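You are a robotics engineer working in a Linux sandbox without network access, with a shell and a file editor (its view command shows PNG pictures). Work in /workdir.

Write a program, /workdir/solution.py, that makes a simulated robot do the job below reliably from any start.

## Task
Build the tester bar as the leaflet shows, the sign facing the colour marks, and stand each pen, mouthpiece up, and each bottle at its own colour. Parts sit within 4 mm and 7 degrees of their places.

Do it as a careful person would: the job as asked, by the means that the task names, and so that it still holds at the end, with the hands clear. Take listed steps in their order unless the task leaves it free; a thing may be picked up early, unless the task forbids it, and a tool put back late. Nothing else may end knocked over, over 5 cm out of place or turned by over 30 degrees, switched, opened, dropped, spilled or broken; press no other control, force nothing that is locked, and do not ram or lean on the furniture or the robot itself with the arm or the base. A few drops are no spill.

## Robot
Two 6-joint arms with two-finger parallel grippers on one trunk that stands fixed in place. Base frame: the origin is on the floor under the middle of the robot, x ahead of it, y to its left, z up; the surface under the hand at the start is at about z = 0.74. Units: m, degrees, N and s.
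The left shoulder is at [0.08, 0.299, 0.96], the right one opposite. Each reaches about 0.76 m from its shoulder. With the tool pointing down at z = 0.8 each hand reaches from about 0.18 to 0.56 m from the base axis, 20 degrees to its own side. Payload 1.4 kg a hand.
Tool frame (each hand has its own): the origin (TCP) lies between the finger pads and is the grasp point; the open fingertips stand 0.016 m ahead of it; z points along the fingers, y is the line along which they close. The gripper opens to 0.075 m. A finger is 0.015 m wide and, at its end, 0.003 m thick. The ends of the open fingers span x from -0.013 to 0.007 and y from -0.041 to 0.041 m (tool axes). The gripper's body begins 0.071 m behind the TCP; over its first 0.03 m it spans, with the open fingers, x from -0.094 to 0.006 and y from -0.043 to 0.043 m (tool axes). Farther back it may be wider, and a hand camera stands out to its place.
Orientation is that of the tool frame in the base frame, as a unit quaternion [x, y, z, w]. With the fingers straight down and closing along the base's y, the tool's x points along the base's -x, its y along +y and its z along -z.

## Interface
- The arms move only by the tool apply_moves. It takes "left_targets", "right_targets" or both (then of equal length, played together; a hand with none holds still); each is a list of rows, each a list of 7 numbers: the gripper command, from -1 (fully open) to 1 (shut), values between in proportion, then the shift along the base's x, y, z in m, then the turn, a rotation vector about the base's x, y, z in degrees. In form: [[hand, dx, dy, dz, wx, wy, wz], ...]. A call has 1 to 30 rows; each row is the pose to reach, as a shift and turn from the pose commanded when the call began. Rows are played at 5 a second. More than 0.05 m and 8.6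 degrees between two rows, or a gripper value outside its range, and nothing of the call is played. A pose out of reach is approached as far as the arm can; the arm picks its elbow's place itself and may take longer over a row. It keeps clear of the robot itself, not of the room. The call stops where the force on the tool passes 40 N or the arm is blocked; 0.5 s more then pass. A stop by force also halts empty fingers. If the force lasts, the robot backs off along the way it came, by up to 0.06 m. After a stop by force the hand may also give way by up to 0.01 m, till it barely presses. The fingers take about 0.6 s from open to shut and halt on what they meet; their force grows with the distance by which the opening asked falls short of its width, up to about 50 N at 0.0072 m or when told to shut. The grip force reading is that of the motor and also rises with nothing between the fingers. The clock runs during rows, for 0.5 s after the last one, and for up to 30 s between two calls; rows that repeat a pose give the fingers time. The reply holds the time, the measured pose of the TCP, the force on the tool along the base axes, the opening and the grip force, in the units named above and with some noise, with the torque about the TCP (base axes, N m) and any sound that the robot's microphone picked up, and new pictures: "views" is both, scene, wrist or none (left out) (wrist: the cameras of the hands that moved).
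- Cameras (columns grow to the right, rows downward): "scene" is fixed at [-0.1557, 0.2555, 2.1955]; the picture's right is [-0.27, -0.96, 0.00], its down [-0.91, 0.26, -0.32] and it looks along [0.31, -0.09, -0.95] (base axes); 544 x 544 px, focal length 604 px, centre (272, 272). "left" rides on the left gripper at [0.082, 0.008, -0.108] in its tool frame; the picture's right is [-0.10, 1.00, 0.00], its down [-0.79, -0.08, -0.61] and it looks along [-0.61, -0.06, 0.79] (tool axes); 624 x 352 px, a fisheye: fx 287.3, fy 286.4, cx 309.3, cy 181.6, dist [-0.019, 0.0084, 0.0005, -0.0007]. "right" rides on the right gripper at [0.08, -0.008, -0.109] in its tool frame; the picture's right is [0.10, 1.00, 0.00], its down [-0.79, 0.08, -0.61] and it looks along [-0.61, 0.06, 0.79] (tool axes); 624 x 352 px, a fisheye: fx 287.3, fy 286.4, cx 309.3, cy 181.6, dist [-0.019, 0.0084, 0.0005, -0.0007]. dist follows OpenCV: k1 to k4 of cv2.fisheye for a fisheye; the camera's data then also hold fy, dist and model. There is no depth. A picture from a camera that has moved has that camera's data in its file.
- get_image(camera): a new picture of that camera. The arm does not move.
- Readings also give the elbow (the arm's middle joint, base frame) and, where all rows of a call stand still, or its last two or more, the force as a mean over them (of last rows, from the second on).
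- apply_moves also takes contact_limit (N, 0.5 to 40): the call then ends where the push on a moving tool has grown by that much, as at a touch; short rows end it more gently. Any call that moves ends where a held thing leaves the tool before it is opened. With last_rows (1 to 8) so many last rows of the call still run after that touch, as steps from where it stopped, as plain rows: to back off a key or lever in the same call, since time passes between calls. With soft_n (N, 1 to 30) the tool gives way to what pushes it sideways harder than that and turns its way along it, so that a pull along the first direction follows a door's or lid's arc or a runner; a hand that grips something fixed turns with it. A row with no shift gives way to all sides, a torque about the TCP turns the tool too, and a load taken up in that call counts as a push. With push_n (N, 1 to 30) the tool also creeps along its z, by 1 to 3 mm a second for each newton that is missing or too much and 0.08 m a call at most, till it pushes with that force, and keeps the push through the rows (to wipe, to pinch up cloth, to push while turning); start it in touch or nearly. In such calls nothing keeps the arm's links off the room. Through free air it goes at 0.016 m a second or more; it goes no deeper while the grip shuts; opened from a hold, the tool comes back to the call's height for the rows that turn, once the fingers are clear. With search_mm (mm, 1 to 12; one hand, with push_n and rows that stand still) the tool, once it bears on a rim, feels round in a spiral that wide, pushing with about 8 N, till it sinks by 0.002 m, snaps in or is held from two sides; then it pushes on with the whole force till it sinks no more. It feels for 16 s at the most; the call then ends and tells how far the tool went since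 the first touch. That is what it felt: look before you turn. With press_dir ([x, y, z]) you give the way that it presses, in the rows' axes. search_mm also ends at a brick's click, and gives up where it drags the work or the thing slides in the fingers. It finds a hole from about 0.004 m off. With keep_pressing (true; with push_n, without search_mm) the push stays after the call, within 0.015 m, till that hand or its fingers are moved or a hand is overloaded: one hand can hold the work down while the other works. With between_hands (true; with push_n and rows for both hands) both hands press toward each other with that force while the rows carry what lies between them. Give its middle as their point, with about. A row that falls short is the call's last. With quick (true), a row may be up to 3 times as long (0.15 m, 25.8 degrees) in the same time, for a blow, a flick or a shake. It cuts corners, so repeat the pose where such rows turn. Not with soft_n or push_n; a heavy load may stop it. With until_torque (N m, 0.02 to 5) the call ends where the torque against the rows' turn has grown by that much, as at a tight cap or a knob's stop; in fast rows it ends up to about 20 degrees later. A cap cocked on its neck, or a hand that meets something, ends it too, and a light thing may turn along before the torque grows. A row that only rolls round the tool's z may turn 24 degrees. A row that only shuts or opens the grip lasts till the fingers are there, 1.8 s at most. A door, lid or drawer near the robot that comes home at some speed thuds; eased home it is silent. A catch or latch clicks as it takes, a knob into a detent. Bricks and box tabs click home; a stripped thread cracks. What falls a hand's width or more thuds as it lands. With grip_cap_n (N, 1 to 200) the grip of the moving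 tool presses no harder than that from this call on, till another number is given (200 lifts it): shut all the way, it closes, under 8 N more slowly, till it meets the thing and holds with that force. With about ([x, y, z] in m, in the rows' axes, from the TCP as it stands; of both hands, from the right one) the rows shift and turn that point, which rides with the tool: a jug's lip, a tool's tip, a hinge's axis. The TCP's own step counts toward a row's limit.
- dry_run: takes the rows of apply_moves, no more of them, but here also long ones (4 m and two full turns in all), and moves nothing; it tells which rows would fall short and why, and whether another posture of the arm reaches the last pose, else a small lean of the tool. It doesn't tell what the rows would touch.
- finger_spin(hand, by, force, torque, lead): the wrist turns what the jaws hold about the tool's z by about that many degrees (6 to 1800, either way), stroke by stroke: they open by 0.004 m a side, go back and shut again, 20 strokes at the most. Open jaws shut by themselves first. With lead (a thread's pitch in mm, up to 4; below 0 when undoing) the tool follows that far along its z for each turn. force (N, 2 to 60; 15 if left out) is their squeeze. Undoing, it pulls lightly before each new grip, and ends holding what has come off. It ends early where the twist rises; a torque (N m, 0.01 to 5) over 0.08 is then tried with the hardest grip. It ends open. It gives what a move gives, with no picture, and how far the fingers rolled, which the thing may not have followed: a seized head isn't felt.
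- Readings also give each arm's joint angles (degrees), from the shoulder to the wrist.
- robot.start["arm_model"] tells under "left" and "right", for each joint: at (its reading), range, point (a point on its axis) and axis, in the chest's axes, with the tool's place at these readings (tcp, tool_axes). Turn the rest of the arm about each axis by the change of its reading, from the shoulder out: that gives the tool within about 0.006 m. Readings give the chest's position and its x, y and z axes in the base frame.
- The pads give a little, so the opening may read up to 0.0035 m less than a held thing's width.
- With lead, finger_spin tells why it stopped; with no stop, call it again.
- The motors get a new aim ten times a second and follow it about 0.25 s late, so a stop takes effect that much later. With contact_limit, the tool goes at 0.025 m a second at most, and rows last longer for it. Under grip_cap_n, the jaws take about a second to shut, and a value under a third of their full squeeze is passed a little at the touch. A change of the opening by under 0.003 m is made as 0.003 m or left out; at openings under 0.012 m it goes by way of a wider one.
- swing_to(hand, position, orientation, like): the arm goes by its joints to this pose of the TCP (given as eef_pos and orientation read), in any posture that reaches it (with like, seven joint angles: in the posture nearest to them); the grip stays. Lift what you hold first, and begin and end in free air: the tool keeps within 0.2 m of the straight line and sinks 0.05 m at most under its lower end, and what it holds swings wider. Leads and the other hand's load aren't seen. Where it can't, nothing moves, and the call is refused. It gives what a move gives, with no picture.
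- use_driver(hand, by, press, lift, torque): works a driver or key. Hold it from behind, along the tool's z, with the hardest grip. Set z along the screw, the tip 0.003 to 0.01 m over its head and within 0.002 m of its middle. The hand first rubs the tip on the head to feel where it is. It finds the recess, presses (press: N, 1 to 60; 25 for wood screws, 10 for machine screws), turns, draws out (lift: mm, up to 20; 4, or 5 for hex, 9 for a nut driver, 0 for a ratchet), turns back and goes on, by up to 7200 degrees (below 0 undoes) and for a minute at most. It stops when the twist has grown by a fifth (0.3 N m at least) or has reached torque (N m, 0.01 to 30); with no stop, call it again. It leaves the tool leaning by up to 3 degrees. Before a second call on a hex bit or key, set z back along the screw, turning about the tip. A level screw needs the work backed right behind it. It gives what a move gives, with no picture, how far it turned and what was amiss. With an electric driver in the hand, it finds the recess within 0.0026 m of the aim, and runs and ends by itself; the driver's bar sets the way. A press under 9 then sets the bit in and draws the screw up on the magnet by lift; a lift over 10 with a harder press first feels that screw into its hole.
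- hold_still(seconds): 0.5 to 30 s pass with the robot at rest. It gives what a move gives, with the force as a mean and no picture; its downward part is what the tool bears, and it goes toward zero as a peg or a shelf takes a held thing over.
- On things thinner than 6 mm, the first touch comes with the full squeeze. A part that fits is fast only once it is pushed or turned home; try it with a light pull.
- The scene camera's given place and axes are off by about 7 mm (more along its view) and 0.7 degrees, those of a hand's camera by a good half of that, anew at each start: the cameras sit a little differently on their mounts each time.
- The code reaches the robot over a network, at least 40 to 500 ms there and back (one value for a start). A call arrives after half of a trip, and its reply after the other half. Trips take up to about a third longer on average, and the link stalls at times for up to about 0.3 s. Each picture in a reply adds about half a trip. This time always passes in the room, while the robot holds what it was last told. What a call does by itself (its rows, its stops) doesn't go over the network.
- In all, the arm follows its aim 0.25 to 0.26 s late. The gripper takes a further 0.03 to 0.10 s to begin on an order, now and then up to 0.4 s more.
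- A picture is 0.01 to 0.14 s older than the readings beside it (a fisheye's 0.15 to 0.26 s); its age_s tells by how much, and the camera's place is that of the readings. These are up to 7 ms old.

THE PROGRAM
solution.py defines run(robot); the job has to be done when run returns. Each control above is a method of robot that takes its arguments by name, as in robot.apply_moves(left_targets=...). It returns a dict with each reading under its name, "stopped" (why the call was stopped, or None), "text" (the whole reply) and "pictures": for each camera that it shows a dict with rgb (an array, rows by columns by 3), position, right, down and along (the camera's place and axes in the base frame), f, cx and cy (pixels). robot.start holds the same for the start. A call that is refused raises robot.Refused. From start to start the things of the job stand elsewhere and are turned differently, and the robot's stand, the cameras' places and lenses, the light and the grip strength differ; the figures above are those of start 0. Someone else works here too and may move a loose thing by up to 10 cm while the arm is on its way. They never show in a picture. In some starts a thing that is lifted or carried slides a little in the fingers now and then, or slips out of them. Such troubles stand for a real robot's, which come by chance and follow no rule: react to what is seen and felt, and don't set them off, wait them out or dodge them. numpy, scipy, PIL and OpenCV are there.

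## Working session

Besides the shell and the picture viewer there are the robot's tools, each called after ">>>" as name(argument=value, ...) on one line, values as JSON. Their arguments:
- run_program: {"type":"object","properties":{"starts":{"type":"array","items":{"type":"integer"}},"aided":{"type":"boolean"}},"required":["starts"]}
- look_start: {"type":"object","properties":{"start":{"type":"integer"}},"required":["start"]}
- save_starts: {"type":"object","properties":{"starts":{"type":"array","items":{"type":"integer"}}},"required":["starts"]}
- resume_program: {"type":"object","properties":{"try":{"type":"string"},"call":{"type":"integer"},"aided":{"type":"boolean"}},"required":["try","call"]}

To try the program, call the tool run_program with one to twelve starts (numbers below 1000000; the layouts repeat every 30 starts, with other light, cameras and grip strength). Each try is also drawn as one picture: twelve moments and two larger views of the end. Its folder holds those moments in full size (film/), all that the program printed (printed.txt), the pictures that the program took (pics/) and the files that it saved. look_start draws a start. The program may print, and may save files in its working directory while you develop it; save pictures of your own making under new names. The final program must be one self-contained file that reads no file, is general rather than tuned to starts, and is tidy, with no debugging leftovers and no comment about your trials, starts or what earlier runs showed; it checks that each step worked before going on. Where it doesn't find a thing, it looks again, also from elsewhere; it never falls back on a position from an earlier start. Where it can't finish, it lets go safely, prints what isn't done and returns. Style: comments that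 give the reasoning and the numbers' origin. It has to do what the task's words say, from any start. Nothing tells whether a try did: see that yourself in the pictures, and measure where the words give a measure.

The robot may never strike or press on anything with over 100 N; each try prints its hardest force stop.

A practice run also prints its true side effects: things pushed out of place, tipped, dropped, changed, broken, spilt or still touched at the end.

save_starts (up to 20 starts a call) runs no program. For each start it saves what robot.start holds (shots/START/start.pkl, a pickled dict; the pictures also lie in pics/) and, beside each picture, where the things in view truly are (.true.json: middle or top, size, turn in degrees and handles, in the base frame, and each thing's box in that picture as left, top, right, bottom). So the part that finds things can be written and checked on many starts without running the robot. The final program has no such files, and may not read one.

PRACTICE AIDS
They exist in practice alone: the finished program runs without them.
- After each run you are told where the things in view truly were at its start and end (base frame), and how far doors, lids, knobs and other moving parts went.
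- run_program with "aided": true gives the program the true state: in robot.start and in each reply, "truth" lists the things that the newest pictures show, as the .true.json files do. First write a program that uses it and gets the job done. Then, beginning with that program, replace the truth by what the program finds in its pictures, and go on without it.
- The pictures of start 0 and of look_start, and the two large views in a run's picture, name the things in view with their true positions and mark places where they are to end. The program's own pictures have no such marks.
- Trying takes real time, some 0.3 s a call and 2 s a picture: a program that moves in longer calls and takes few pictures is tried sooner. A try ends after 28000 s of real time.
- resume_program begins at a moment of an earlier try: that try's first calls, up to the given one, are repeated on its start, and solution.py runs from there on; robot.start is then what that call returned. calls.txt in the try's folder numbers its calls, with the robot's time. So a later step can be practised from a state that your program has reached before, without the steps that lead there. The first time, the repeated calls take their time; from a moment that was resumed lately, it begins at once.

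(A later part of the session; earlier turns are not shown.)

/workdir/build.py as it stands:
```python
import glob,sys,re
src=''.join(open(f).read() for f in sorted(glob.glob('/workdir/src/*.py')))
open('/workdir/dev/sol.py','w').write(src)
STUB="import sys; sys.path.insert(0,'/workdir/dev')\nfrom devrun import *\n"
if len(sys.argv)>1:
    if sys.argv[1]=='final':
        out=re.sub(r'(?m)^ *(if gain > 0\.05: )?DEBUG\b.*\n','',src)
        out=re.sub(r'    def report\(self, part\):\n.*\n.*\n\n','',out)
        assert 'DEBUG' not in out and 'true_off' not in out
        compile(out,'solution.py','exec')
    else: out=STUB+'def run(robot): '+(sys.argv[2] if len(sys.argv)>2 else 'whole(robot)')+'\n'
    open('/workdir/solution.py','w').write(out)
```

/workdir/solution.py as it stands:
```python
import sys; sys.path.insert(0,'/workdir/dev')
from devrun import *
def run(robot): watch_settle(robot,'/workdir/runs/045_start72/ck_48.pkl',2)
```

```bash
cd /workdir && cut -c1-250 runs/046_start72/out.txt | sed 's/  */ /g' | head -90
```

```text
plan side panel 0.5905008467221464 left (1, 0, 0)
 way 8 miss 0 [pic 51 left t=169]
approach True 0.9 (0.0009858968879212962, 0.21913945435667448)
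 settle
 M 52 line dq [-0. 6.52 1.48 -7.93 -0.2 0.3 ] aim-q [-0.24 0.79 0.22 -0.23 -0.52 0.44] sag [-0.03 -0.03 -0.16 0.13 -0.12 0.08] [-0.9 1.1 0.2] 0.3
 [pic 53 left t=172]
approach True 0.92 (0.0008398670179811848, 0.3180582944644498)
 settle
 settle
 M 54 line dq [ 0.28 4.73 -0.7 -3.82 -0.19 0.4 ] aim-q [ 0.27 0.64 -0.42 -0.63 -0.34 0.53] sag [ 0.02 -0.05 -0.08 -0.01 -0.11 0.15] [-0.4 1.2 0.4] 0.2
width 0.0051
 M 56 line dq [ 0.01 -3.11 -2.96 6.65 -0.1 -0. ] aim-q [ 0.22 -1.16 -0.53 0.1 -0.22 0.53] sag [ 0.02 -0.19 -0.06 -0.1 -0.07 0.15] 
 way 1 miss 2 [pic 61 right t=202]
 [pic 62 left t=202]
obs base 0.96 [0.98 0.84] (array([ 0.1, -3.2, 45.8]), array([-0.3, -0.1]), 0.1, ('T', [0, -3, 46], 0))
 settle
 M 63 line dq [-0.24 0.56 5.38 -5.5 0.31 -0.2 ] aim-q [-0.17 0.9 -0.41 -0.19 0.25 -0.33] sag [ 0.06 -0.08 -0.26 -0.01 -0.02 0.13] [-1.6 1. -0.4] 0.4
 M 64 creep dq [-0.08 0.34 -0.59 -0.12 -0.01 0.1 ] aim-q [-0.08 0.55 -0.72 -0.07 0.26 -0.38] sag [ 0.09 -0.11 -0.25 0.03 -0.02 0.04] [ 0.8 0.2 -0.5] 0.5
 M 65 creep dq [ 0.19 -0.1 0.79 -0.41 0. -0.2 ] aim-q [ 0.15 -0.9 -0.34 0.34 0.25 -0.28] sag [ 0.06 -0.14 -0.46 0.18 -0.02 0.03] [-1.5 -0.2 -3.1] 0.3
 M 66 creep dq [-0.19 -0.04 0. 0.03 -0. -0. ] aim-q [ 0.02 -1.18 -0.34 0.31 0.25 -0.3 ] sag [ 0.1 -0.25 -0.46 0.17 -0.02 0.01] [-0.6 1.2 -2.8] 0.4
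 M 67 creep dq [ 0.29 -0.08 -0.3 0.48 0.1 -0.1 ] aim-q [ 0.07 -1.18 -0.04 -0.17 0.15 -0.22] sag [ 0.03 -0.32 -0.35 -0. -0.05 0.02] [-2.3 -0.4 -0.7] 0.5
 M 68 creep dq [-0.33 0.1 -0.01 -0.42 -0.09 0.2 ] aim-q [ 0.07 0.43 -1.26 0.25 0.24 0.17] sag [ 0.1 -0.31 -0.49 0.14 -0.02 -0.02] [ 0.6 0.8 -1.5] 0.5
 M 69 creep dq [ 0.23 -0.45 1.02 -0.21 -0.01 -0.2 ] aim-q [ 0.16 -0.84 -0.83 0.46 0.25 -0.25] sag [ 0.07 -0.25 -0.77 0.22 -0.02 -0.01] [-2.7 0.5 -2. ] 0.4
 [pic 70 right t=214]
 [pic 71 left t=214]
obs base 0.97 [0.96 0.85] (array([-2.8, -1. , 14.4]), array([ 0.4, -0.4]), 0.0, ('T', [-2, -1, 15], 1))
 settle
 M 72 creep dq [ 0.09 -0.36 -1.29 0.15 0.1 -0.11] aim-q [ 0.08 -0.79 -0.41 0.3 0.15 -0.14] sag [ 0.04 -0.18 -0.49 0.16 -0.05 0.03] [ 2.2 -2.9 5.6] 1.4
 M 73 line dq [-0.29 0.29 -0.33 0.56 -0.6 -0.29] aim-q [-0.16 1.19 -1.26 0.8 -0.32 -0.07] sag [ 0.02 0.04 -0.59 0.26 -0.06 0.09] [ 1.1 -1.2 4.6] 0.7
 M 74 creep dq [ 0.01 0.5 0.71 0.32 -0. 0.2 ] aim-q [-0.17 0.72 -0.66 0.48 -0.32 0.33] sag [ 0.02 0.03 -0.79 0.15 -0.06 0.08] [-3.7 1.8 -2.7] 0.8
 M 75 creep dq [-0.06 0.55 -2.17 0.7 -0.11 -0.1 ] aim-q [-0.13 0.41 -0.13 -0.22 -0.21 0.43] sag [ 0.02 -0.09 -0.51 -0.09 -0.02 0.12] [ 0.9 -0.9 2.5] 0.2
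 M 76 creep dq [ 0.02 0.08 0.78 -0.71 0.03 0.1 ] aim-q [-0.14 0.77 -0.67 0.49 -0.24 0.33] sag [ 0.01 -0.04 -0.74 0.16 -0.03 0.08] [ 0.4 -0.7 -1.6] 0.1
 M 77 creep dq [-0.05 0.01 -0.4 0.8 -0.12 -0.1 ] aim-q [-0.09 -1.14 0.52 -0.3 -0.12 -0.15] sag [ 0.03 -0.17 -0.47 -0.12 0.01 0.09] [-1. 0.4 0.1] 0.5
 M 78 creep dq [ 0.01 0.19 -1.1 0. -0. -0. ] aim-q [-0.1 0.57 -0.27 -0.3 -0.12 -0.15] sag [ 0.03 -0.17 -0.23 -0.12 0.01 0.09] [ 2.7 -2.1 3.4] 0.5
 [pic 79 left t=226]
obs base 0.95 [0.87] (array([ 4.3, -0.9, 21.2]), array([-0.5, 0. ]), -0.2, ('T', [4, -1, 22], 1))
 settle
 M 80 creep dq [-0.06 0.57 0.39 0.2 0.02 -0. ] aim-q [-0.27 0. 0.66 -0.51 -0.14 -0.23] sag [-0.02 -0.36 -0.09 -0.19 0.01 0.08] [-1. -0.8 -3.2] 0.7
 M 81 creep dq [-0.08 -0.36 0.53 -0.59 -0.11 -0. ] aim-q [-0.24 -1.14 -0.03 0.08 -0.03 -0.22] sag [-0.05 -0.38 -0.25 0.01 0.04 0.08] [ 0.2 -1.1 -2.3] 0.3
 M 82 creep dq [-0.07 -0.62 0.58 0.49 0.09 0. ] aim-q [-0.24 -0.95 0.06 -0.41 -0.12 -0.27] sag [-0.06 -0.33 -0.31 -0.16 0.01 0.05] [-1.9 1.3 0.7] 0.7
 M 83 creep dq [ 0. 0.35 -1.69 0.08 -0. 0. ] aim-q [-0.24 0.56 -0.01 -0.49 -0.12 -0.28] sag [-0.06 -0.27 -0.03 -0.19 0.01 0.05] [ 3.3 -2.1 5.2] 0.6
 M 84 creep dq [-0.11 0.37 1.02 -0.25 -0.1 -0.01] aim-q [-0.14 0.32 0.14 -0.24 -0.02 -0.27] sag [-0.03 -0.32 -0.15 -0.1 0.05 0.03] [ 0. 0.8 -2.4] 0.6
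 M 85 creep dq [ 0.17 -0.57 0.89 -0.63 0.01 0.01] aim-q [ 0.01 -0.76 -0.75 0.39 -0.03 -0.31] sag [-0.07 -0.22 -0.43 0.12 0.04 0.01] [-0.6 -0.6 -1.3] 0.3
 M 86 creep dq [-0.12 -0.12 -0.7 0.71 0.01 -0.1 ] aim-q [-0.21 -0.99 -0.05 -0.32 -0.04 -0.23] sag [-0.06 -0.24 -0.18 -0.13 0.04 0.02] [0.3 0.2 2.8] 0.3
 [pic 87 left t=238]
obs base 0.97 [0.87] (array([ 0.3, 0.1, 20.2]), array([0. , 0.2]), -0.0, ('T', [1, 0, 21], 1))
 M 88 creep dq [-0.02 1.28 -1.41 -0.2 -0.03 0.1 ] aim-q [-0.19 0.82 -0.24 -0.12 -0.01 0.25] sag [-0.06 -0.12 -0.03 -0.06 0.05 0. ] 
 creep 14 [[3.9, -2.4, 1.3], [3.8, -2.4, 1.2]]
 M 90 line dq [ 0.04 -0.01 -1.49 1.12 0.02 -0. ] aim-q [-0.09 -0.21 0.14 0.04 0.03 0.11] sag [-0.07 -0.12 0.21 -0.15 0.04 0.01] 
 settle
 M 91 creep dq [-0.05 -0.19 2.11 -0.69 -0.02 0. ] aim-q [-0.04 -0.82 -0.14 0.73 0.04 0.1 ] sag [-0.05 -0.11 -0.07 0.1 0.05 0.01] [-0. 0.6 -3.5] 0.7
 M 92 creep dq [-0. -0.09 0.1 -0.01 0. 0. ] aim-q [-0.04 -1.23 0.48 0.74 0.04 0.1 ] sag [-0.05 -0.25 -0.05 0.1 0.05 0.01] [-0.1 0.7 -3.1] 0.7
 M 93 creep dq [-0. 0.01 -0.1 0.19 0. 0. ] aim-q [-0.04 -1.39 0.62 0.56 0.04 0.1 ] sag [-0.05 -0.4 0.01 0.03 0.05 0.01] [-0.5 0.9 -2.8] 0.8
 M 94 creep dq [ 0.07 -0.18 -1.72 1.23 0.01 -0.01] aim-q [-0.11 -1.21 1.13 -0.67 0.03 0.11] sag [-0.07 -0.43 0.29 -0.25 0.04 0.01] [ 1.5 -1. 6.4] 0.3
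 M 95 creep dq [-0.02 0.53 -0.28 -0.5 0.01 -0. ] aim-q [-0.08 0.58 -0.13 -0.17 0.03 0.11] sag [-0.07 -0.33 0.32 -0.07 0.04 0.01] [ 3.3 -2. 3.1] 0.3
 M 96 creep dq [-0.01 -0.01 1.08 -0.12 0. 0. ] aim-q [-0.07 -1.1 0.54 -0.06 0.02 0.11] sag [-0.06 -0.35 0.22 -0.03 0.04 0.01] [-0.2 0.4 -1.6] 0.9
 M 97 creep dq [-0.05 -0.1 -1.73 0.76 -0.02 0.01] aim-q [-0.03 -1.1 1.35 -0.82 0.04 0.1 ] sag [-0.05 -0.36 0.5 -0.3 0.05 0. ] [ 3.8 -1.7 6.9] 0.3
 [pic 98 right t=253]
 [pic 99 left t=253]
obs base 0.98 [0.93 0.87] (array([ 3.8, 0.8, 24. ]), array([-0.2, 0.2]), -0.2, ('T', [4, 0, 24], 1))
 settle
 M 100 creep dq [ 0.07 0.19 1.62 -0.96 0.01 0.19] aim-q [-0.09 0.58 -0.1 0.15 0.03 0.19] sag [-0.07 -0.28 0.22 -0.02 0.04 -0.02] [ 0.2 -0.8 -2.7] 0.7
 M 101 creep dq [-0.12 -0.06 -0.19 0.79 0.01 -0.1 ] aim-q [-0.18 -1.42 1.23 -0.64 0.02 -0.26] sag [-0.06 -0.43 0.4 -0.29 0.04 -0.01] [-1.3 1.5 -1.3] 1.3
 M 102 line dq [ 0.14 -1.75 3.73 -2.89 0.09 0.2 ] aim-q [ 0.08 -1.16 0.34 -0.37 0.4 0.18] sag [-0.06 -0.43 0.2 -0.2 0.08 -0.04] [-1.3 0.2 -2. ] 0.3
 M 103 creep dq [-0.18 -0.14 -0.72 0.1 -0.01 -0.1 ] aim-q [-0.1 -1.16 0.24 -0.47 0.41 -0.32] sag [-0.02 -0.43 0.39 -0.23 0.08 -0.04] [ 2.2 -0.1 2.4] 0.5
 M 104 creep dq [ 0.19 0.09 1.3 -0.9 0.1 -0.1 ] aim-q [ 0.05 0.27 -0.02 0.43 0.3 -0.22] sag [-0.05 -0.44 0.11 0.05 0.05 -0.01] [-0.5 0. -4.1] 0.1
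 M 105 creep dq [-0.04 -0.4 0.49 -0.11 0.01 0.1 ] aim-q [ 0.09 -1.42 0.49 0.53 0.29 0.27] sag [-0.04 -0.53 0.07 0.08 0.04 -0.01] [-0.8 0.7 -2.7] 0.0
 M 106 creep dq [ 0.01 0.01 -0.09 0.21 -0. -0. ] aim-q [ 0.08 -1.59 0.58 0.32 0.3 0.27] sag [-0.04 -0.65 0.1 0.01 0.04 -0.01] [-1.3 0.9 -2.4] 0.1
 [pic 107 left t=266]
obs base 0.96 [0.83] (array([-1.3, 0.7, 14.4]), array([0.1, 0. ]), 0.0, ('T', [-1, 1, 14], 1))
 settle
 M 108 creep dq [ 0.1 -0.46 0.38 0.21 0. -0. ] aim-q [ 0.12 -1.38 0.33 0.11 0.29 0.32] sag [-0.04 -0.66 0. -0.06 0.04 0.01] [-2. 1.4 -1.2] 0.2
 M 109 creep dq [ 0.03 0.07 0.13 -0.31 -0.01 0. ] aim-q [ 0.09 0.15 -1.19 0.42 0.3 0.35] sag [-0.05 -0.62 -0.24 0.05 0.04 0.04] [-1.7 0.9 -2.3] 0.1
 M 110 creep dq [-0.04 -0.21 -1.4 0.51 0.01 -0. ] aim-q [ 0.13 -1.26 0.39 -0.09 0.29 0.37] sag [-0.03 -0.59 0.04 -0.13 0.04 0.06] [ 2.4 -1.4 5.8] 1.0
 M 111 line dq [ 0.03 0.1 -0.6 0.61 0.09 0.2 ] aim-q [ 0.1 0.9 -0.25 0.16 0.2 0.19] sag [-0.04 -0.32 0.11 -0.15 0.01 0.01] [ 2.4 -1.3 7.6] 1.0
 M 112 line dq [ 0.1 0.79 0.29 -0.3 -0.2 -0.2 ] aim-q [ 0. 0.38 0.53 -0.27 -0.14 -0.19] sag [-0.08 -0.33 0.08 -0.07 0.04 0.03] [-0.2 -1.4 -0.3] 0.2
 M 113 creep dq [-0.32 -0.16 0.6 -0.23 -0.09 0. ] aim-q [-0.05 -1.03 0.21 -0.04 -0.05 -0.2 ] sag [-0.02 -0.32 -0.05 0.01 0.08 0.03] [ 0.2 1.5 -1.4] 0.2
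 M 114 creep dq [ 0.15 -0.14 -0.7 0.32 -0.02 -0.2 ] aim-q [ 0.12 -1.05 0.1 -0.36 -0.03 0. ] sag [-0.02 -0.33 0.18 -0.1 0.08 0.1 ] [ 1.1 -0.7 2.9] 0.5
 [pic 115 left t=277]
obs base 0.97 [0.87] (array([ 0.8, 0.7, 20.4]), array([-0.3, 0. ]), -0.1, ('T', [1, 0, 20], 1))
 M 116 creep dq [ 0.12 1.1 -0.78 -0.57 0.03 0.39] aim-q [ 0.06 0.82 -0.31 0.21 -0.06 0.16] sag [-0.05 -0.18 0.19 0.1 0.07 0.03] 
 creep 14 [[3.7, -3.1, 0.1], [3.6, -3.0, 0.2]]
 M 118 line dq [ 0.02 -0.1 -1.91 1.88 -0.01 0. ] aim-q [ 0.06 -0.87 0.84 -0.6 0.01 0.12] sag [-0.05 -0.17 0.47 -0.18 0.08 0.03] 
 settle
 M 119 creep dq [ 0.07 0.31 2.32 -1.47 -0.09 -0.21] aim-q [ 0.13 0.58 -0.61 0.87 0.1 -0.11] sag [-0.04 -0.16 0.19 0.1 0.11 0.07] [-0.4 0.3 -6.5] 0.5
 M 120 creep dq [-0.03 -0.6 0.9 -0.4 0.01 0.2 ] aim-q [ 0.15 -1.31 0.32 1.27 0.09 0.23] sag [-0.03 -0.31 0.06 0.24 0.1 0.03] [-0.7 0.8 -5.2] 0.3
 M 121 creep dq [-0.01 -0.11 0.07 -0.03 0. 0.01] aim-q [ 0.16 -1.62 0.68 1.3 0.08 -0.33] sag [-0.03 -0.52 0.1 0.25 0.1 -0. ] [-0.6 0.9 -4.5] 0.3
 M 122 creep dq [ 0.03 -0.26 0.01 0.39 -0.01 0. ] aim-q [ 0.14 -1.59 0.76 0.91 0.09 -0.37] sag [-0.04 -0.64 0.16 0.11 0.11 -0.04] [-1.6 1.2 -2.3] 0.4
 M 123 creep dq [ 0.01 -0.34 -1.48 1.45 -0. -0.21] aim-q [ 0.13 -1.08 0.74 -0.54 0.09 -0.18] sag [-0.04 -0.54 0.44 -0.17 0.11 0.01] [-0.7 0.5 7.3] 0.2
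 M 124 creep dq [ 0.02 1.12 -1.11 -0.33 -0.01 0.1 ] aim-q [ 0.11 0.41 0.06 -0.21 0.1 0.3 ] sag [-0.05 -0.46 0.48 -0.05 0.11 0.01] [ 2.3 -1.6 2.8] 0.4
```

View /workdir/runs/045_start62/film.png

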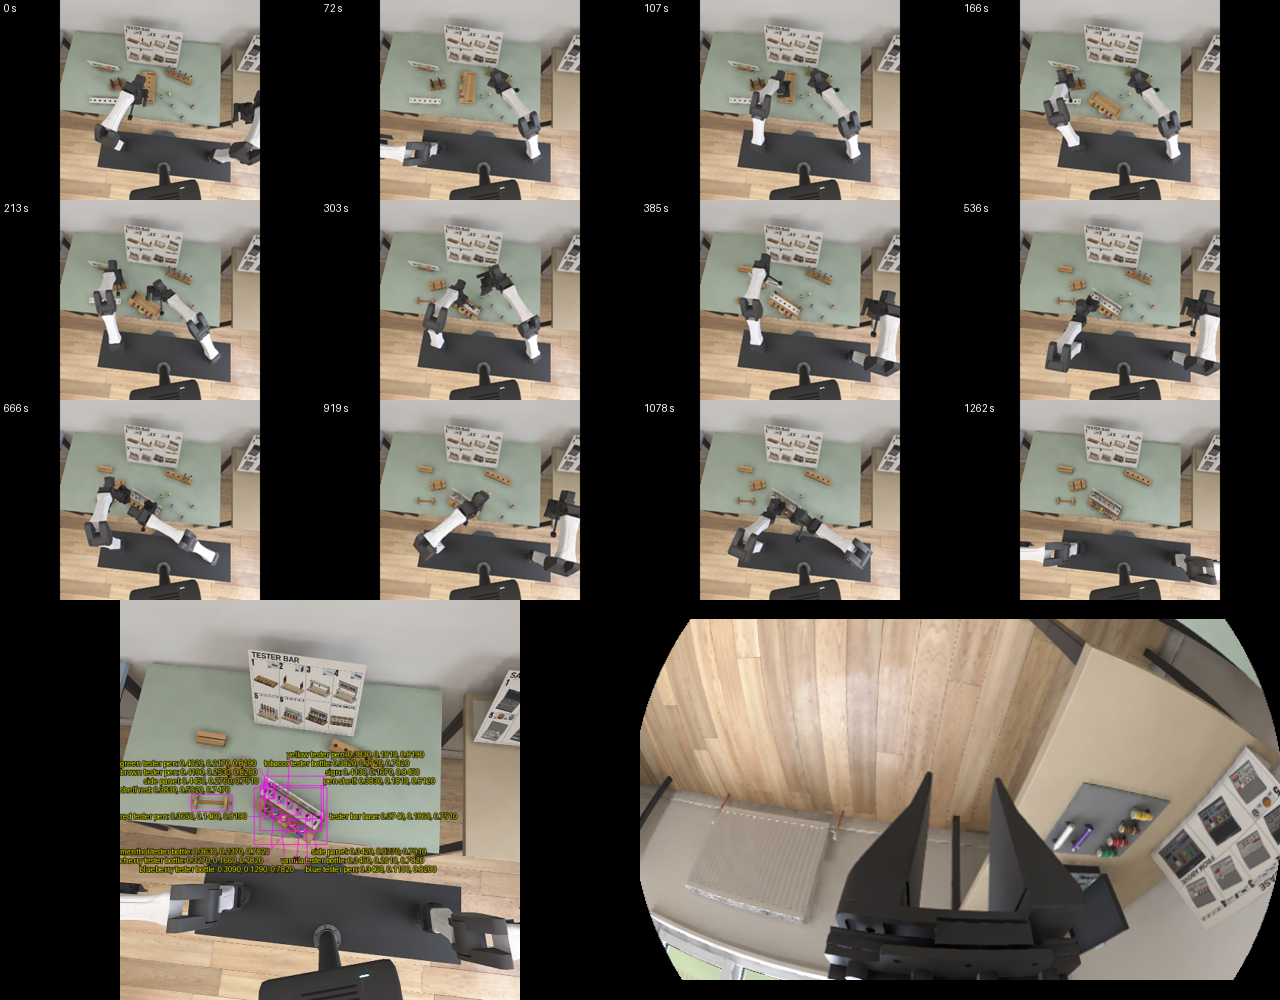

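```bash
cd /workdir && python3 build.py final && python3 dev/unused.py; sed -n 1,12p solution.py; grep -n "The plate under" -A3 solution.py; wc solution.py; cp solution.py sol_047.py
```

```text
unused run [2303]
local unused try_at 1434 ['shares']
[]
"""Builds the tester bar as its leaflet shows: side panels, shelf, sign, then the pens and bottles by colour.

The arms' readings are off by more than the parts' play, and the cameras give no depth. So every thing has a
model of its shape, and one filter fits these models and the robot's own errors to the edges in the pictures.
The base is first slid to where the hands reach all its holes. Each part is looked at before it is taken, is
lowered into its seat while the other hand's camera watches, and is checked once it has been let go.
"""
import collections
import contextlib
import functools
import itertools

1196:# The plate under the shoulders and the mast, as dry_run tells them. It stops a finger up to 5 mm short of them, a camera 12 mm.
1197-# The boxes are larger than the real things, so they get the colour that stands for any unknown background.
1198-BODY = [box((-400, 160), span(0, 400), (600, 860), TABLE), box((-400, -35), span(0, 60), (600, 1800), TABLE)]
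1199-ROOMY = 25 * MM  # clearance on the way: twice what the arm strays from its line
  2310  15390 123733 solution.py
```

>>> run_program(starts=[80,81,82,83,84,85,86,87,88,89,90,91])

```text
start 80: the program ran to its end; ended at 1131 s after 528 calls; force stops 0; side effects: none; picture: runs/047_start80/film.png
truly, at the start (base frame, m): tester bar base middle [0.466, 0.16, 0.751], turned -160.0 degrees; side panel middle [0.468, 0.475, 0.79], turned -113.0 degrees; side panel middle [0.444, 0.42, 0.79], turned -113.0 degrees; pen shelf middle [0.324, 0.434, 0.757], turned -72.0 degrees; sign middle [0.581, 0.463, 0.79], turned -92.0 degrees; brown tester pen middle [0.599, -0.166, 0.81], turned 88.0 degrees; tobacco tester bottle middle [0.398, -0.247, 0.771], turned 81.0 degrees; green tester pen middle [0.603, -0.031, 0.81], turned 88.0 degrees; menthol tester bottle middle [0.391, -0.071, 0.771], turned 133.0 degrees; yellow tester pen middle [0.598, -0.211, 0.81], turned 88.0 degrees; vanilla tester bottle middle [0.495, 0.002, 0.771], turned -96.0 degrees; red tester pen middle [0.602, -0.076, 0.81], turned 88.0 degrees; cherry tester bottle middle [0.38, -0.195, 0.771], turned -83.0 degrees; blue tester pen middle [0.601, -0.121, 0.81], turned 88.0 degrees; blueberry tester bottle middle [0.448, -0.044, 0.771], turned 26.0 degrees; pen block middle [0.601, -0.121, 0.754], turned -92.0 degrees
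truly, at the end (base frame, m): tester bar base middle [0.352, 0.169, 0.751], turned -34.0 degrees; side panel middle [0.272, 0.25, 0.791], turned -34.0 degrees; side panel middle [0.457, 0.124, 0.791], turned -34.0 degrees; pen shelf middle [0.358, 0.177, 0.812], turned 146.0 degrees; sign middle [0.376, 0.205, 0.845], turned -34.0 degrees; brown tester pen middle [0.292, 0.222, 0.819], turned 157.0 degrees; tobacco tester bottle middle [0.268, 0.187, 0.782], turned 125.0 degrees; green tester pen middle [0.325, 0.199, 0.819], turned 146.0 degrees; menthol tester bottle middle [0.301, 0.166, 0.782], turned 151.0 degrees; yellow tester pen middle [0.358, 0.177, 0.819], turned 134.0 degrees; vanilla tester bottle middle [0.334, 0.142, 0.782], turned -76.0 degrees; red tester pen middle [0.39, 0.155, 0.819], turned 158.0 degrees; cherry tester bottle middle [0.367, 0.12, 0.782], turned -51.0 degrees; blue tester pen middle [0.423, 0.132, 0.819], turned 158.0 degrees; blueberry tester bottle middle [0.4, 0.097, 0.782], turned 47.0 degrees; shelf rest middle [0.324, 0.434, 0.747], turned -72.0 degrees
all parts are in their places

start 81: the program ran to its end; ended at 1096 s after 567 calls; force stops 0; side effects: none; picture: runs/047_start81/film.png
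truly, at the start (base frame, m): tester bar base middle [0.499, 0.22, 0.751], turned -135.0 degrees; side panel middle [0.514, 0.471, 0.79], turned -94.0 degrees; side panel middle [0.51, 0.411, 0.79], turned -94.0 degrees; pen shelf middle [0.374, 0.536, 0.757], turned -78.0 degrees; sign middle [0.64, 0.539, 0.79], turned -94.0 degrees; brown tester pen middle [0.639, -0.124, 0.81], turned 78.0 degrees; tobacco tester bottle middle [0.519, -0.118, 0.771], turned -64.0 degrees; green tester pen middle [0.668, 0.008, 0.81], turned 78.0 degrees; menthol tester bottle middle [0.404, 0.037, 0.771], turned 56.0 degrees; yellow tester pen middle [0.63, -0.168, 0.81], turned 78.0 degrees; vanilla tester bottle middle [0.485, 0.047, 0.771], turned 16.0 degrees; red tester pen middle [0.658, -0.036, 0.81], turned 78.0 degrees; cherry tester bottle middle [0.407, -0.144, 0.771], turned -145.0 degrees; blue tester pen middle [0.649, -0.08, 0.81], turned 78.0 degrees; blueberry tester bottle middle [0.445, -0.03, 0.771], turned -3.0 degrees; panel block middle [0.512, 0.441, 0.749], turned -94.0 degrees
truly, at the end (base frame, m): tester bar base middle [0.392, 0.245, 0.751], turned -48.0 degrees; side panel middle [0.333, 0.343, 0.791], turned -48.0 degrees; side panel middle [0.484, 0.177, 0.791], turned -48.0 degrees; pen shelf middle [0.4, 0.251, 0.812], turned 132.0 degrees; sign middle [0.424, 0.274, 0.845], turned -48.0 degrees; brown tester pen middle [0.346, 0.311, 0.819], turned 132.0 degrees; tobacco tester bottle middle [0.315, 0.283, 0.782], turned -36.0 degrees; green tester pen middle [0.373, 0.281, 0.819], turned 144.0 degrees; menthol tester bottle middle [0.342, 0.254, 0.782], turned 48.0 degrees; yellow tester pen middle [0.4, 0.251, 0.819], turned 108.0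 degrees; vanilla tester bottle middle [0.369, 0.224, 0.782], turned 23.0 degrees; red tester pen middle [0.427, 0.222, 0.819], turned 157.0 degrees; cherry tester bottle middle [0.395, 0.193, 0.782], turned -127.0 degrees; blue tester pen middle [0.454, 0.192, 0.819], turned 133.0 degrees; blueberry tester bottle middle [0.423, 0.164, 0.782], turned 3.0 degrees; shelf rest middle [0.374, 0.536, 0.747], turned -78.0 degrees
the base has moved
all parts are in their places

start 82: the program ran to its end; ended at 1137 s after 534 calls; force stops 0; side effects: none; picture: runs/047_start82/film.png
truly, at the start (base frame, m): tester bar base middle [0.481, 0.095, 0.751], turned 144.0 degrees; side panel middle [0.444, 0.377, 0.79], turned -69.0 degrees; side panel middle [0.465, 0.321, 0.79], turned -69.0 degrees; pen shelf middle [0.326, 0.436, 0.757], turned -98.0 degrees; sign middle [0.582, 0.401, 0.79], turned -92.0 degrees; brown tester pen middle [0.559, -0.24, 0.81], turned 90.0 degrees; tobacco tester bottle middle [0.36, -0.338, 0.771], turned -19.0 degrees; green tester pen middle [0.56, -0.105, 0.81], turned 90.0 degrees; menthol tester bottle middle [0.339, -0.067, 0.771], turned 24.0 degrees; yellow tester pen middle [0.559, -0.285, 0.81], turned 90.0 degrees; vanilla tester bottle middle [0.405, -0.069, 0.771], turned -83.0 degrees; red tester pen middle [0.56, -0.15, 0.81], turned 90.0 degrees; cherry tester bottle middle [0.335, -0.246, 0.771], turned 152.0 degrees; blue tester pen middle [0.56, -0.195, 0.81], turned 90.0 degrees; blueberry tester bottle middle [0.451, -0.191, 0.771], turned 51.0 degrees; panel block middle [0.454, 0.349, 0.749], turned -69.0 degrees
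truly, at the end (base frame, m): tester bar base middle [0.353, 0.147, 0.751], turned -28.0 degrees; side panel middle [0.265, 0.219, 0.791], turned -28.0 degrees; side panel middle [0.462, 0.114, 0.791], turned -28.0 degrees; pen shelf middle [0.358, 0.157, 0.812], turned 152.0 degrees; sign middle [0.375, 0.186, 0.845], turned -28.0 degrees; brown tester pen middle [0.287, 0.193, 0.819], turned 164.0 degrees; tobacco tester bottle middle [0.267, 0.156, 0.782], turned 79.0 degrees; green tester pen middle [0.322, 0.175, 0.819], turned 163.0 degrees; menthol tester bottle middle [0.303, 0.138, 0.782], turned 38.0 degrees; yellow tester pen middle [0.358, 0.156, 0.819], turned 152.0 degrees; vanilla tester bottle middle [0.338, 0.12, 0.782], turned -56.0 degrees; red tester pen middle [0.393, 0.138, 0.819], turned 163.0 degrees; cherry tester bottle middle [0.373, 0.101, 0.782], turned 166.0 degrees; blue tester pen middle [0.428, 0.118, 0.819], turned 164.0 degrees; blueberry tester bottle middle [0.408, 0.081, 0.782], turned 102.0 degrees; shelf rest middle [0.326, 0.436, 0.747], turned -98.0 degrees
all parts are in their places

start 83: the program ran to its end; ended at 1047 s after 558 calls; force stops 0; side effects: none; picture: runs/047_start83/film.png
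truly, at the start (base frame, m): tester bar base middle [0.462, 0.143, 0.751], turned 12.0 degrees; side panel middle [0.423, 0.522, 0.79], turned -106.0 degrees; side panel middle [0.406, 0.464, 0.79], turned -106.0 degrees; pen shelf middle [0.258, 0.47, 0.757], turned -82.0 degrees; sign middle [0.55, 0.394, 0.79], turned -76.0 degrees; brown tester pen middle [0.549, -0.138, 0.81], turned 95.0 degrees; tobacco tester bottle middle [0.356, -0.284, 0.771], turned -7.0 degrees; green tester pen middle [0.538, -0.003, 0.81], turned 95.0 degrees; menthol tester bottle middle [0.327, -0.057, 0.771], turned 101.0 degrees; yellow tester pen middle [0.553, -0.183, 0.81], turned 95.0 degrees; vanilla tester bottle middle [0.274, 0.068, 0.771], turned -158.0 degrees; red tester pen middle [0.542, -0.048, 0.81], turned 95.0 degrees; cherry tester bottle middle [0.345, -0.201, 0.771], turned -155.0 degrees; blue tester pen middle [0.546, -0.093, 0.81], turned 95.0 degrees; blueberry tester bottle middle [0.448, -0.104, 0.771], turned 3.0 degrees; shelf rest middle [0.258, 0.47, 0.747], turned -82.0 degrees
truly, at the end (base frame, m): tester bar base middle [0.392, 0.121, 0.751], turned -40.0 degrees; side panel middle [0.32, 0.209, 0.791], turned -39.0 degrees; side panel middle [0.493, 0.067, 0.791], turned -39.0 degrees; pen shelf middle [0.399, 0.129, 0.812], turned 141.0 degrees; sign middle [0.421, 0.154, 0.845], turned -39.0 degrees; brown tester pen middle [0.336, 0.179, 0.82], turned 153.0 degrees; tobacco tester bottle middle [0.311, 0.147, 0.782], turned 44.0 degrees; green tester pen middle [0.368, 0.154, 0.819], turned 153.0 degrees; menthol tester bottle middle [0.342, 0.122, 0.782], turned 91.0 degrees; yellow tester pen middle [0.398, 0.129, 0.819], turned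 141.0 degrees; vanilla tester bottle middle [0.372, 0.096, 0.782], turned -179.0 degrees; red tester pen middle [0.429, 0.103, 0.819], turned 152.0 degrees; cherry tester bottle middle [0.402, 0.071, 0.782], turned -153.0 degrees; blue tester pen middle [0.46, 0.078, 0.82], turned 152.0 degrees; blueberry tester bottle middle [0.433, 0.045, 0.782], turned 29.0 degrees; shelf rest middle [0.258, 0.47, 0.747], turned -82.0 degrees
the base has moved
the panel block has moved
all parts are in their places

start 84: the program ran to its end; ended at 1112 s after 585 calls; force stops 0; side effects: none; picture: runs/047_start84/film.png
truly, at the start (base frame, m): tester bar base middle [0.445, 0.255, 0.751], turned 7.0 degrees; side panel middle [0.413, 0.44, 0.79], turned -94.0 degrees; side panel middle [0.409, 0.38, 0.79], turned -94.0 degrees; pen shelf middle [0.28, 0.508, 0.757], turned -106.0 degrees; sign middle [0.577, 0.501, 0.79], turned -88.0 degrees; brown tester pen middle [0.6, -0.1, 0.81], turned 102.0 degrees; tobacco tester bottle middle [0.389, -0.136, 0.771], turned 64.0 degrees; green tester pen middle [0.572, 0.032, 0.81], turned 102.0 degrees; menthol tester bottle middle [0.382, 0.078, 0.771], turned 1.0 degrees; yellow tester pen middle [0.609, -0.144, 0.81], turned 102.0 degrees; vanilla tester bottle middle [0.402, 0.014, 0.771], turned -149.0 degrees; red tester pen middle [0.582, -0.012, 0.81], turned 102.0 degrees; cherry tester bottle middle [0.236, -0.134, 0.771], turned 136.0 degrees; blue tester pen middle [0.591, -0.056, 0.81], turned 102.0 degrees; blueberry tester bottle middle [0.283, -0.06, 0.771], turned -9.0 degrees; panel block middle [0.411, 0.41, 0.749], turned -94.0 degrees
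truly, at the end (base frame, m): tester bar base middle [0.354, 0.215, 0.751], turned -26.0 degrees; side panel middle [0.263, 0.285, 0.791], turned -26.0 degrees; side panel middle [0.464, 0.185, 0.791], turned -26.0 degrees; pen shelf middle [0.358, 0.224, 0.812], turned 154.0 degrees; sign middle [0.374, 0.254, 0.845], turned -26.0 degrees; brown tester pen middle [0.286, 0.26, 0.819], turned 165.0 degrees; tobacco tester bottle middle [0.268, 0.222, 0.782], turned 104.0 degrees; green tester pen middle [0.322, 0.242, 0.819], turned 153.0 degrees; menthol tester bottle middle [0.303, 0.204, 0.782], turned 17.0 degrees; yellow tester pen middle [0.358, 0.223, 0.819], turned 154.0 degrees; vanilla tester bottle middle [0.34, 0.187, 0.782], turned -134.0 degrees; red tester pen middle [0.393, 0.206, 0.819], turned 166.0 degrees; cherry tester bottle middle [0.375, 0.168, 0.782], turned 114.0 degrees; blue tester pen middle [0.429, 0.188, 0.819], turned 166.0 degrees; blueberry tester bottle middle [0.411, 0.151, 0.782], turned -18.0 degrees; shelf rest middle [0.28, 0.508, 0.747], turned -106.0 degrees
all parts are in their places

start 85: the program ran to its end; ended at 983 s after 498 calls; force stops 0; side effects: none; picture: runs/047_start85/film.png
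truly, at the start (base frame, m): tester bar base middle [0.353, 0.149, 0.751], turned 6.0 degrees; side panel middle [0.433, 0.428, 0.79], turned -96.0 degrees; side panel middle [0.427, 0.369, 0.79], turned -96.0 degrees; pen shelf middle [0.261, 0.404, 0.757], turned -73.0 degrees; sign middle [0.561, 0.371, 0.79], turned -75.0 degrees; brown tester pen middle [0.602, -0.148, 0.81], turned 99.0 degrees; tobacco tester bottle middle [0.417, -0.177, 0.771], turned 87.0 degrees; green tester pen middle [0.58, -0.015, 0.81], turned 99.0 degrees; menthol tester bottle middle [0.303, -0.011, 0.771], turned -10.0 degrees; yellow tester pen middle [0.609, -0.193, 0.81], turned 99.0 degrees; vanilla tester bottle middle [0.477, -0.046, 0.771], turned -45.0 degrees; red tester pen middle [0.587, -0.06, 0.81], turned 99.0 degrees; cherry tester bottle middle [0.334, -0.123, 0.771], turned 116.0 degrees; blue tester pen middle [0.595, -0.104, 0.81], turned 99.0 degrees; blueberry tester bottle middle [0.379, -0.104, 0.771], turned 29.0 degrees; shelf rest middle [0.261, 0.404, 0.747], turned -73.0 degrees
truly, at the end (base frame, m): tester bar base middle [0.369, 0.13, 0.751], turned -28.0 degrees; side panel middle [0.281, 0.202, 0.791], turned -28.0 degrees; side panel middle [0.478, 0.096, 0.791], turned -28.0 degrees; pen shelf middle [0.373, 0.139, 0.812], turned 152.0 degrees; sign middle [0.39, 0.168, 0.845], turned -28.0 degrees; brown tester pen middle [0.303, 0.177, 0.819], turned 163.0 degrees; tobacco tester bottle middle [0.283, 0.141, 0.782], turned 125.0 degrees; green tester pen middle [0.338, 0.157, 0.819], turned 163.0 degrees; menthol tester bottle middle [0.319, 0.121, 0.782], turned -9.0 degrees; yellow tester pen middle [0.373, 0.139, 0.819], turned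 151.0 degrees; vanilla tester bottle middle [0.354, 0.102, 0.782], turned -20.0 degrees; red tester pen middle [0.408, 0.121, 0.819], turned 164.0 degrees; cherry tester bottle middle [0.388, 0.082, 0.782], turned 130.0 degrees; blue tester pen middle [0.443, 0.101, 0.819], turned 163.0 degrees; blueberry tester bottle middle [0.424, 0.064, 0.782], turned 54.0 degrees; shelf rest middle [0.261, 0.404, 0.747], turned -73.0 degrees
all parts are in their places

start 86: the program ran to its end; ended at 948 s after 500 calls; force stops 0; side effects: none; picture: runs/047_start86/film.png
truly, at the start (base frame, m): tester bar base middle [0.384, 0.114, 0.751], turned 63.0 degrees; side panel middle [0.442, 0.375, 0.79], turned -91.0 degrees; side panel middle [0.441, 0.315, 0.79], turned -91.0 degrees; pen shelf middle [0.269, 0.402, 0.757], turned -100.0 degrees; sign middle [0.563, 0.364, 0.79], turned -85.0 degrees; brown tester pen middle [0.592, -0.184, 0.81], turned 104.0 degrees; tobacco tester bottle middle [0.357, -0.176, 0.771], turned -73.0 degrees; green tester pen middle [0.559, -0.053, 0.81], turned 104.0 degrees; menthol tester bottle middle [0.291, -0.076, 0.771], turned -28.0 degrees; yellow tester pen middle [0.603, -0.227, 0.81], turned 104.0 degrees; vanilla tester bottle middle [0.493, -0.096, 0.771], turned -81.0 degrees; red tester pen middle [0.57, -0.097, 0.81], turned 104.0 degrees; cherry tester bottle middle [0.297, -0.227, 0.771], turned 80.0 degrees; blue tester pen middle [0.581, -0.14, 0.81], turned 104.0 degrees; blueberry tester bottle middle [0.426, -0.173, 0.771], turned -66.0 degrees; panel block middle [0.442, 0.345, 0.749], turned -91.0 degrees
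truly, at the end (base frame, m): tester bar base middle [0.364, 0.136, 0.751], turned -33.0 degrees; side panel middle [0.283, 0.216, 0.791], turned -33.0 degrees; side panel middle [0.47, 0.093, 0.791], turned -33.0 degrees; pen shelf middle [0.369, 0.145, 0.812], turned 146.0 degrees; sign middle [0.389, 0.173, 0.845], turned -33.0 degrees; brown tester pen middle [0.303, 0.188, 0.819], turned 158.0 degrees; tobacco tester bottle middle [0.279, 0.153, 0.782], turned -42.0 degrees; green tester pen middle [0.335, 0.166, 0.819], turned 159.0 degrees; menthol tester bottle middle [0.313, 0.131, 0.782], turned -43.0 degrees; yellow tester pen middle [0.369, 0.144, 0.819], turned 158.0 degrees; vanilla tester bottle middle [0.346, 0.109, 0.782], turned -48.0 degrees; red tester pen middle [0.402, 0.122, 0.819], turned 159.0 degrees; cherry tester bottle middle [0.379, 0.087, 0.782], turned 77.0 degrees; blue tester pen middle [0.436, 0.1, 0.819], turned 169.0 degrees; blueberry tester bottle middle [0.413, 0.065, 0.782], turned -33.0 degrees; shelf rest middle [0.269, 0.402, 0.747], turned -100.0 degrees
all parts are in their places

start 87: the program ran to its end; ended at 1320 s after 619 calls; force stops 0; side effects: none; picture: runs/047_start87/film.png
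truly, at the start (base frame, m): tester bar base middle [0.52, 0.153, 0.751], turned 175.0 degrees; side panel middle [0.507, 0.475, 0.79], turned -95.0 degrees; side panel middle [0.501, 0.415, 0.79], turned -95.0 degrees; pen shelf middle [0.374, 0.424, 0.757], turned -88.0 degrees; sign middle [0.654, 0.466, 0.79], turned -74.0 degrees; brown tester pen middle [0.601, -0.164, 0.81], turned 98.0 degrees; tobacco tester bottle middle [0.427, -0.181, 0.771], turned -66.0 degrees; green tester pen middle [0.582, -0.03, 0.81], turned 98.0 degrees; menthol tester bottle middle [0.362, 0.018, 0.771], turned -77.0 degrees; yellow tester pen middle [0.608, -0.208, 0.81], turned 98.0 degrees; vanilla tester bottle middle [0.478, -0.031, 0.771], turned 48.0 degrees; red tester pen middle [0.589, -0.075, 0.81], turned 98.0 degrees; cherry tester bottle middle [0.412, -0.028, 0.771], turned -166.0 degrees; blue tester pen middle [0.595, -0.119, 0.81], turned 98.0 degrees; blueberry tester bottle middle [0.409, -0.13, 0.771], turned -147.0 degrees; shelf rest middle [0.374, 0.424, 0.747], turned -88.0 degrees
truly, at the end (base frame, m): tester bar base middle [0.381, 0.165, 0.751], turned -37.0 degrees; side panel middle [0.304, 0.249, 0.791], turned -37.0 degrees; side panel middle [0.483, 0.116, 0.791], turned -37.0 degrees; pen shelf middle [0.386, 0.173, 0.812], turned 143.0 degrees; sign middle [0.406, 0.2, 0.845], turned -37.0 degrees; brown tester pen middle [0.322, 0.221, 0.819], turned 155.0 degrees; tobacco tester bottle middle [0.297, 0.187, 0.782], turned -24.0 degrees; green tester pen middle [0.354, 0.197, 0.819], turned 155.0 degrees; menthol tester bottle middle [0.33, 0.164, 0.782], turned -71.0 degrees; yellow tester pen middle [0.386, 0.174, 0.82], turned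 143.0 degrees; vanilla tester bottle middle [0.362, 0.14, 0.782], turned 66.0 degrees; red tester pen middle [0.419, 0.149, 0.819], turned 155.0 degrees; cherry tester bottle middle [0.393, 0.115, 0.782], turned -148.0 degrees; blue tester pen middle [0.45, 0.125, 0.819], turned 155.0 degrees; blueberry tester bottle middle [0.426, 0.092, 0.782], turned -117.0 degrees; shelf rest middle [0.374, 0.424, 0.747], turned -88.0 degrees
all parts are in their places

start 88: the program ran to its end; ended at 1333 s after 547 calls; force stops 0; side effects: none; picture: runs/047_start88/film.png
truly, at the start (base frame, m): tester bar base middle [0.36, 0.051, 0.751], turned -130.0 degrees; side panel middle [0.383, 0.36, 0.79], turned -92.0 degrees; side panel middle [0.38, 0.3, 0.79], turned -92.0 degrees; pen shelf middle [0.282, 0.363, 0.757], turned -80.0 degrees; sign middle [0.487, 0.375, 0.79], turned -89.0 degrees; brown tester pen middle [0.513, -0.299, 0.81], turned 70.0 degrees; tobacco tester bottle middle [0.308, -0.364, 0.771], turned -169.0 degrees; green tester pen middle [0.559, -0.172, 0.81], turned 70.0 degrees; menthol tester bottle middle [0.397, -0.12, 0.771], turned 7.0 degrees; yellow tester pen middle [0.497, -0.342, 0.81], turned 70.0 degrees; vanilla tester bottle middle [0.354, -0.166, 0.771], turned -89.0 degrees; red tester pen middle [0.543, -0.215, 0.81], turned 70.0 degrees; cherry tester bottle middle [0.213, -0.254, 0.771], turned -169.0 degrees; blue tester pen middle [0.528, -0.257, 0.81], turned 70.0 degrees; blueberry tester bottle middle [0.279, -0.125, 0.771], turned -117.0 degrees; shelf rest middle [0.282, 0.363, 0.747], turned -80.0 degrees
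truly, at the end (base frame, m): tester bar base middle [0.363, 0.075, 0.751], turned -41.0 degrees; side panel middle [0.292, 0.164, 0.791], turned -41.0 degrees; side panel middle [0.462, 0.018, 0.791], turned -41.0 degrees; pen shelf middle [0.369, 0.083, 0.812], turned 139.0 degrees; sign middle [0.39, 0.108, 0.845], turned -41.0 degrees; brown tester pen middle [0.309, 0.134, 0.819], turned 141.0 degrees; tobacco tester bottle middle [0.281, 0.103, 0.782], turned -71.0 degrees; green tester pen middle [0.339, 0.108, 0.819], turned 151.0 degrees; menthol tester bottle middle [0.312, 0.077, 0.782], turned 32.0 degrees; yellow tester pen middle [0.368, 0.082, 0.819], turned 127.0 degrees; vanilla tester bottle middle [0.342, 0.05, 0.782], turned -76.0 degrees; red tester pen middle [0.399, 0.056, 0.819], turned 151.0 degrees; cherry tester bottle middle [0.372, 0.025, 0.782], turned -23.0 degrees; blue tester pen middle [0.43, 0.03, 0.819], turned 161.0 degrees; blueberry tester bottle middle [0.402, -0.002, 0.782], turned -139.0 degrees; shelf rest middle [0.282, 0.363, 0.747], turned -80.0 degrees
the red bottle has moved
all parts are in their places

start 89: the program ran to its end; ended at 1206 s after 617 calls; force stops 0; side effects: none; picture: runs/047_start89/film.png
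truly, at the start (base frame, m): tester bar base middle [0.423, 0.081, 0.751], turned 30.0 degrees; side panel middle [0.42, 0.462, 0.79], turned -100.0 degrees; side panel middle [0.41, 0.403, 0.79], turned -100.0 degrees; pen shelf middle [0.302, 0.375, 0.757], turned -85.0 degrees; sign middle [0.513, 0.357, 0.79], turned -98.0 degrees; brown tester pen middle [0.541, -0.272, 0.81], turned 83.0 degrees; tobacco tester bottle middle [0.416, -0.396, 0.771], turned -165.0 degrees; green tester pen middle [0.557, -0.138, 0.81], turned 83.0 degrees; menthol tester bottle middle [0.315, -0.146, 0.771], turned 112.0 degrees; yellow tester pen middle [0.535, -0.317, 0.81], turned 83.0 degrees; vanilla tester bottle middle [0.361, -0.141, 0.771], turned 119.0 degrees; red tester pen middle [0.551, -0.183, 0.81], turned 83.0 degrees; cherry tester bottle middle [0.377, -0.278, 0.771], turned -53.0 degrees; blue tester pen middle [0.546, -0.227, 0.81], turned 83.0 degrees; blueberry tester bottle middle [0.329, -0.198, 0.771], turned -150.0 degrees; shelf rest middle [0.302, 0.375, 0.747], turned -85.0 degrees
truly, at the end (base frame, m): tester bar base middle [0.352, 0.096, 0.751], turned -29.0 degrees; side panel middle [0.264, 0.169, 0.791], turned -29.0 degrees; side panel middle [0.46, 0.06, 0.791], turned -29.0 degrees; pen shelf middle [0.356, 0.104, 0.812], turned 151.0 degrees; sign middle [0.372, 0.134, 0.845], turned -29.0 degrees; brown tester pen middle [0.287, 0.144, 0.82], turned 162.0 degrees; tobacco tester bottle middle [0.266, 0.106, 0.782], turned -93.0 degrees; green tester pen middle [0.321, 0.124, 0.82], turned 162.0 degrees; menthol tester bottle middle [0.301, 0.087, 0.782], turned 111.0 degrees; yellow tester pen middle [0.356, 0.105, 0.82],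 turned 151.0 degrees; vanilla tester bottle middle [0.336, 0.068, 0.782], turned 148.0 degrees; red tester pen middle [0.391, 0.085, 0.819], turned 162.0 degrees; cherry tester bottle middle [0.37, 0.048, 0.782], turned -15.0 degrees; blue tester pen middle [0.426, 0.065, 0.819], turned 162.0 degrees; blueberry tester bottle middle [0.406, 0.029, 0.782], turned -137.0 degrees; shelf rest middle [0.302, 0.375, 0.747], turned -85.0 degrees
all parts are in their places

start 90: the program ran to its end; ended at 1482 s after 659 calls; force stops 0; side effects: none; picture: runs/047_start90/film.png
truly, at the start (base frame, m): tester bar base middle [0.404, 0.26, 0.751], turned 83.0 degrees; side panel middle [0.409, 0.627, 0.79], turned -111.0 degrees; side panel middle [0.388, 0.571, 0.79], turned -111.0 degrees; pen shelf middle [0.272, 0.552, 0.757], turned -106.0 degrees; sign middle [0.515, 0.489, 0.79], turned -82.0 degrees; brown tester pen middle [0.501, -0.111, 0.81], turned 83.0 degrees; tobacco tester bottle middle [0.356, -0.126, 0.771], turned -65.0 degrees; green tester pen middle [0.518, 0.023, 0.81], turned 83.0 degrees; menthol tester bottle middle [0.282, 0.06, 0.771], turned -105.0 degrees; yellow tester pen middle [0.495, -0.156, 0.81], turned 83.0 degrees; vanilla tester bottle middle [0.473, 0.094, 0.771], turned -2.0 degrees; red tester pen middle [0.512, -0.022, 0.81], turned 83.0 degrees; cherry tester bottle middle [0.246, -0.088, 0.771], turned -165.0 degrees; blue tester pen middle [0.506, -0.066, 0.81], turned 83.0 degrees; blueberry tester bottle middle [0.4, -0.011, 0.771], turned 156.0 degrees; shelf rest middle [0.272, 0.552, 0.747], turned -106.0 degrees
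truly, at the end (base frame, m): tester bar base middle [0.335, 0.217, 0.751], turned -36.0 degrees; side panel middle [0.258, 0.301, 0.791], turned -36.0 degrees; side panel middle [0.438, 0.168, 0.791], turned -36.0 degrees; pen shelf middle [0.342, 0.225, 0.812], turned 144.0 degrees; sign middle [0.361, 0.253, 0.845], turned -36.0 degrees; brown tester pen middle [0.277, 0.273, 0.819], turned 180.0 degrees; tobacco tester bottle middle [0.252, 0.239, 0.782], turned 46.0 degrees; green tester pen middle [0.309, 0.249, 0.819], turned -167.0 degrees; menthol tester bottle middle [0.284, 0.214, 0.782], turned -113.0 degrees; yellow tester pen middle [0.342, 0.226, 0.819], turned 119.0 degrees; vanilla tester bottle middle [0.317, 0.191, 0.782], turned 4.0 degrees; red tester pen middle [0.373, 0.201, 0.819], turned 155.0 degrees; cherry tester bottle middle [0.348, 0.167, 0.782], turned 165.0 degrees; blue tester pen middle [0.405, 0.177, 0.819], turned 166.0 degrees; blueberry tester bottle middle [0.381, 0.144, 0.782], turned 173.0 degrees; shelf rest middle [0.272, 0.552, 0.747], turned -106.0 degrees
the base has moved
the side panel does not go home
the left arm stopped: stopped in row 4 (left hand): the held thing left the tool; the commanded pose is now the measured one
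the shelf has slipped out of the fingers
all parts are in their places

start 91: the program ran to its end; ended at 1033 s after 511 calls; force stops 0; side effects: none; picture: runs/047_start91/film.png
truly, at the start (base frame, m): tester bar base middle [0.424, 0.047, 0.751], turned 43.0 degrees; side panel middle [0.462, 0.378, 0.79], turned -99.0 degrees; side panel middle [0.453, 0.319, 0.79], turned -99.0 degrees; pen shelf middle [0.349, 0.32, 0.757], turned -90.0 degrees; sign middle [0.603, 0.213, 0.79], turned -93.0 degrees; brown tester pen middle [0.608, -0.236, 0.81], turned 84.0 degrees; tobacco tester bottle middle [0.393, -0.21, 0.771], turned 88.0 degrees; green tester pen middle [0.623, -0.102, 0.81], turned 84.0 degrees; menthol tester bottle middle [0.273, -0.176, 0.771], turned -102.0 degrees; yellow tester pen middle [0.603, -0.281, 0.81], turned 84.0 degrees; vanilla tester bottle middle [0.409, -0.126, 0.771], turned 70.0 degrees; red tester pen middle [0.618, -0.147, 0.81], turned 84.0 degrees; cherry tester bottle middle [0.435, -0.239, 0.771], turned -2.0 degrees; blue tester pen middle [0.613, -0.191, 0.81], turned 84.0 degrees; blueberry tester bottle middle [0.5, -0.262, 0.771], turned -4.0 degrees; shelf rest middle [0.349, 0.32, 0.747], turned -90.0 degrees
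truly, at the end (base frame, m): tester bar base middle [0.353, 0.076, 0.751], turned -24.0 degrees; side panel middle [0.26, 0.142, 0.791], turned -24.0 degrees; side panel middle [0.465, 0.052, 0.791], turned -24.0 degrees; pen shelf middle [0.357, 0.086, 0.812], turned 156.0 degrees; sign middle [0.372, 0.117, 0.845], turned -24.0 degrees; brown tester pen middle [0.284, 0.118, 0.819], turned 158.0 degrees; tobacco tester bottle middle [0.267, 0.079, 0.782], turned 142.0 degrees; green tester pen middle [0.32, 0.101, 0.819], turned 156.0 degrees; menthol tester bottle middle [0.304, 0.064, 0.782], turned -109.0 degrees; yellow tester pen middle [0.357, 0.086, 0.819], turned 144.0 degrees; vanilla tester bottle middle [0.34, 0.047, 0.782], turned 111.0 degrees; red tester pen middle [0.393, 0.069, 0.819], turned 168.0 degrees; cherry tester bottle middle [0.377, 0.03, 0.782], turned 50.0 degrees; blue tester pen middle [0.43, 0.053, 0.819], turned 169.0 degrees; blueberry tester bottle middle [0.413, 0.014, 0.782], turned 62.0 degrees; shelf rest middle [0.349, 0.32, 0.747], turned -90.0 degrees
all parts are in their places
```

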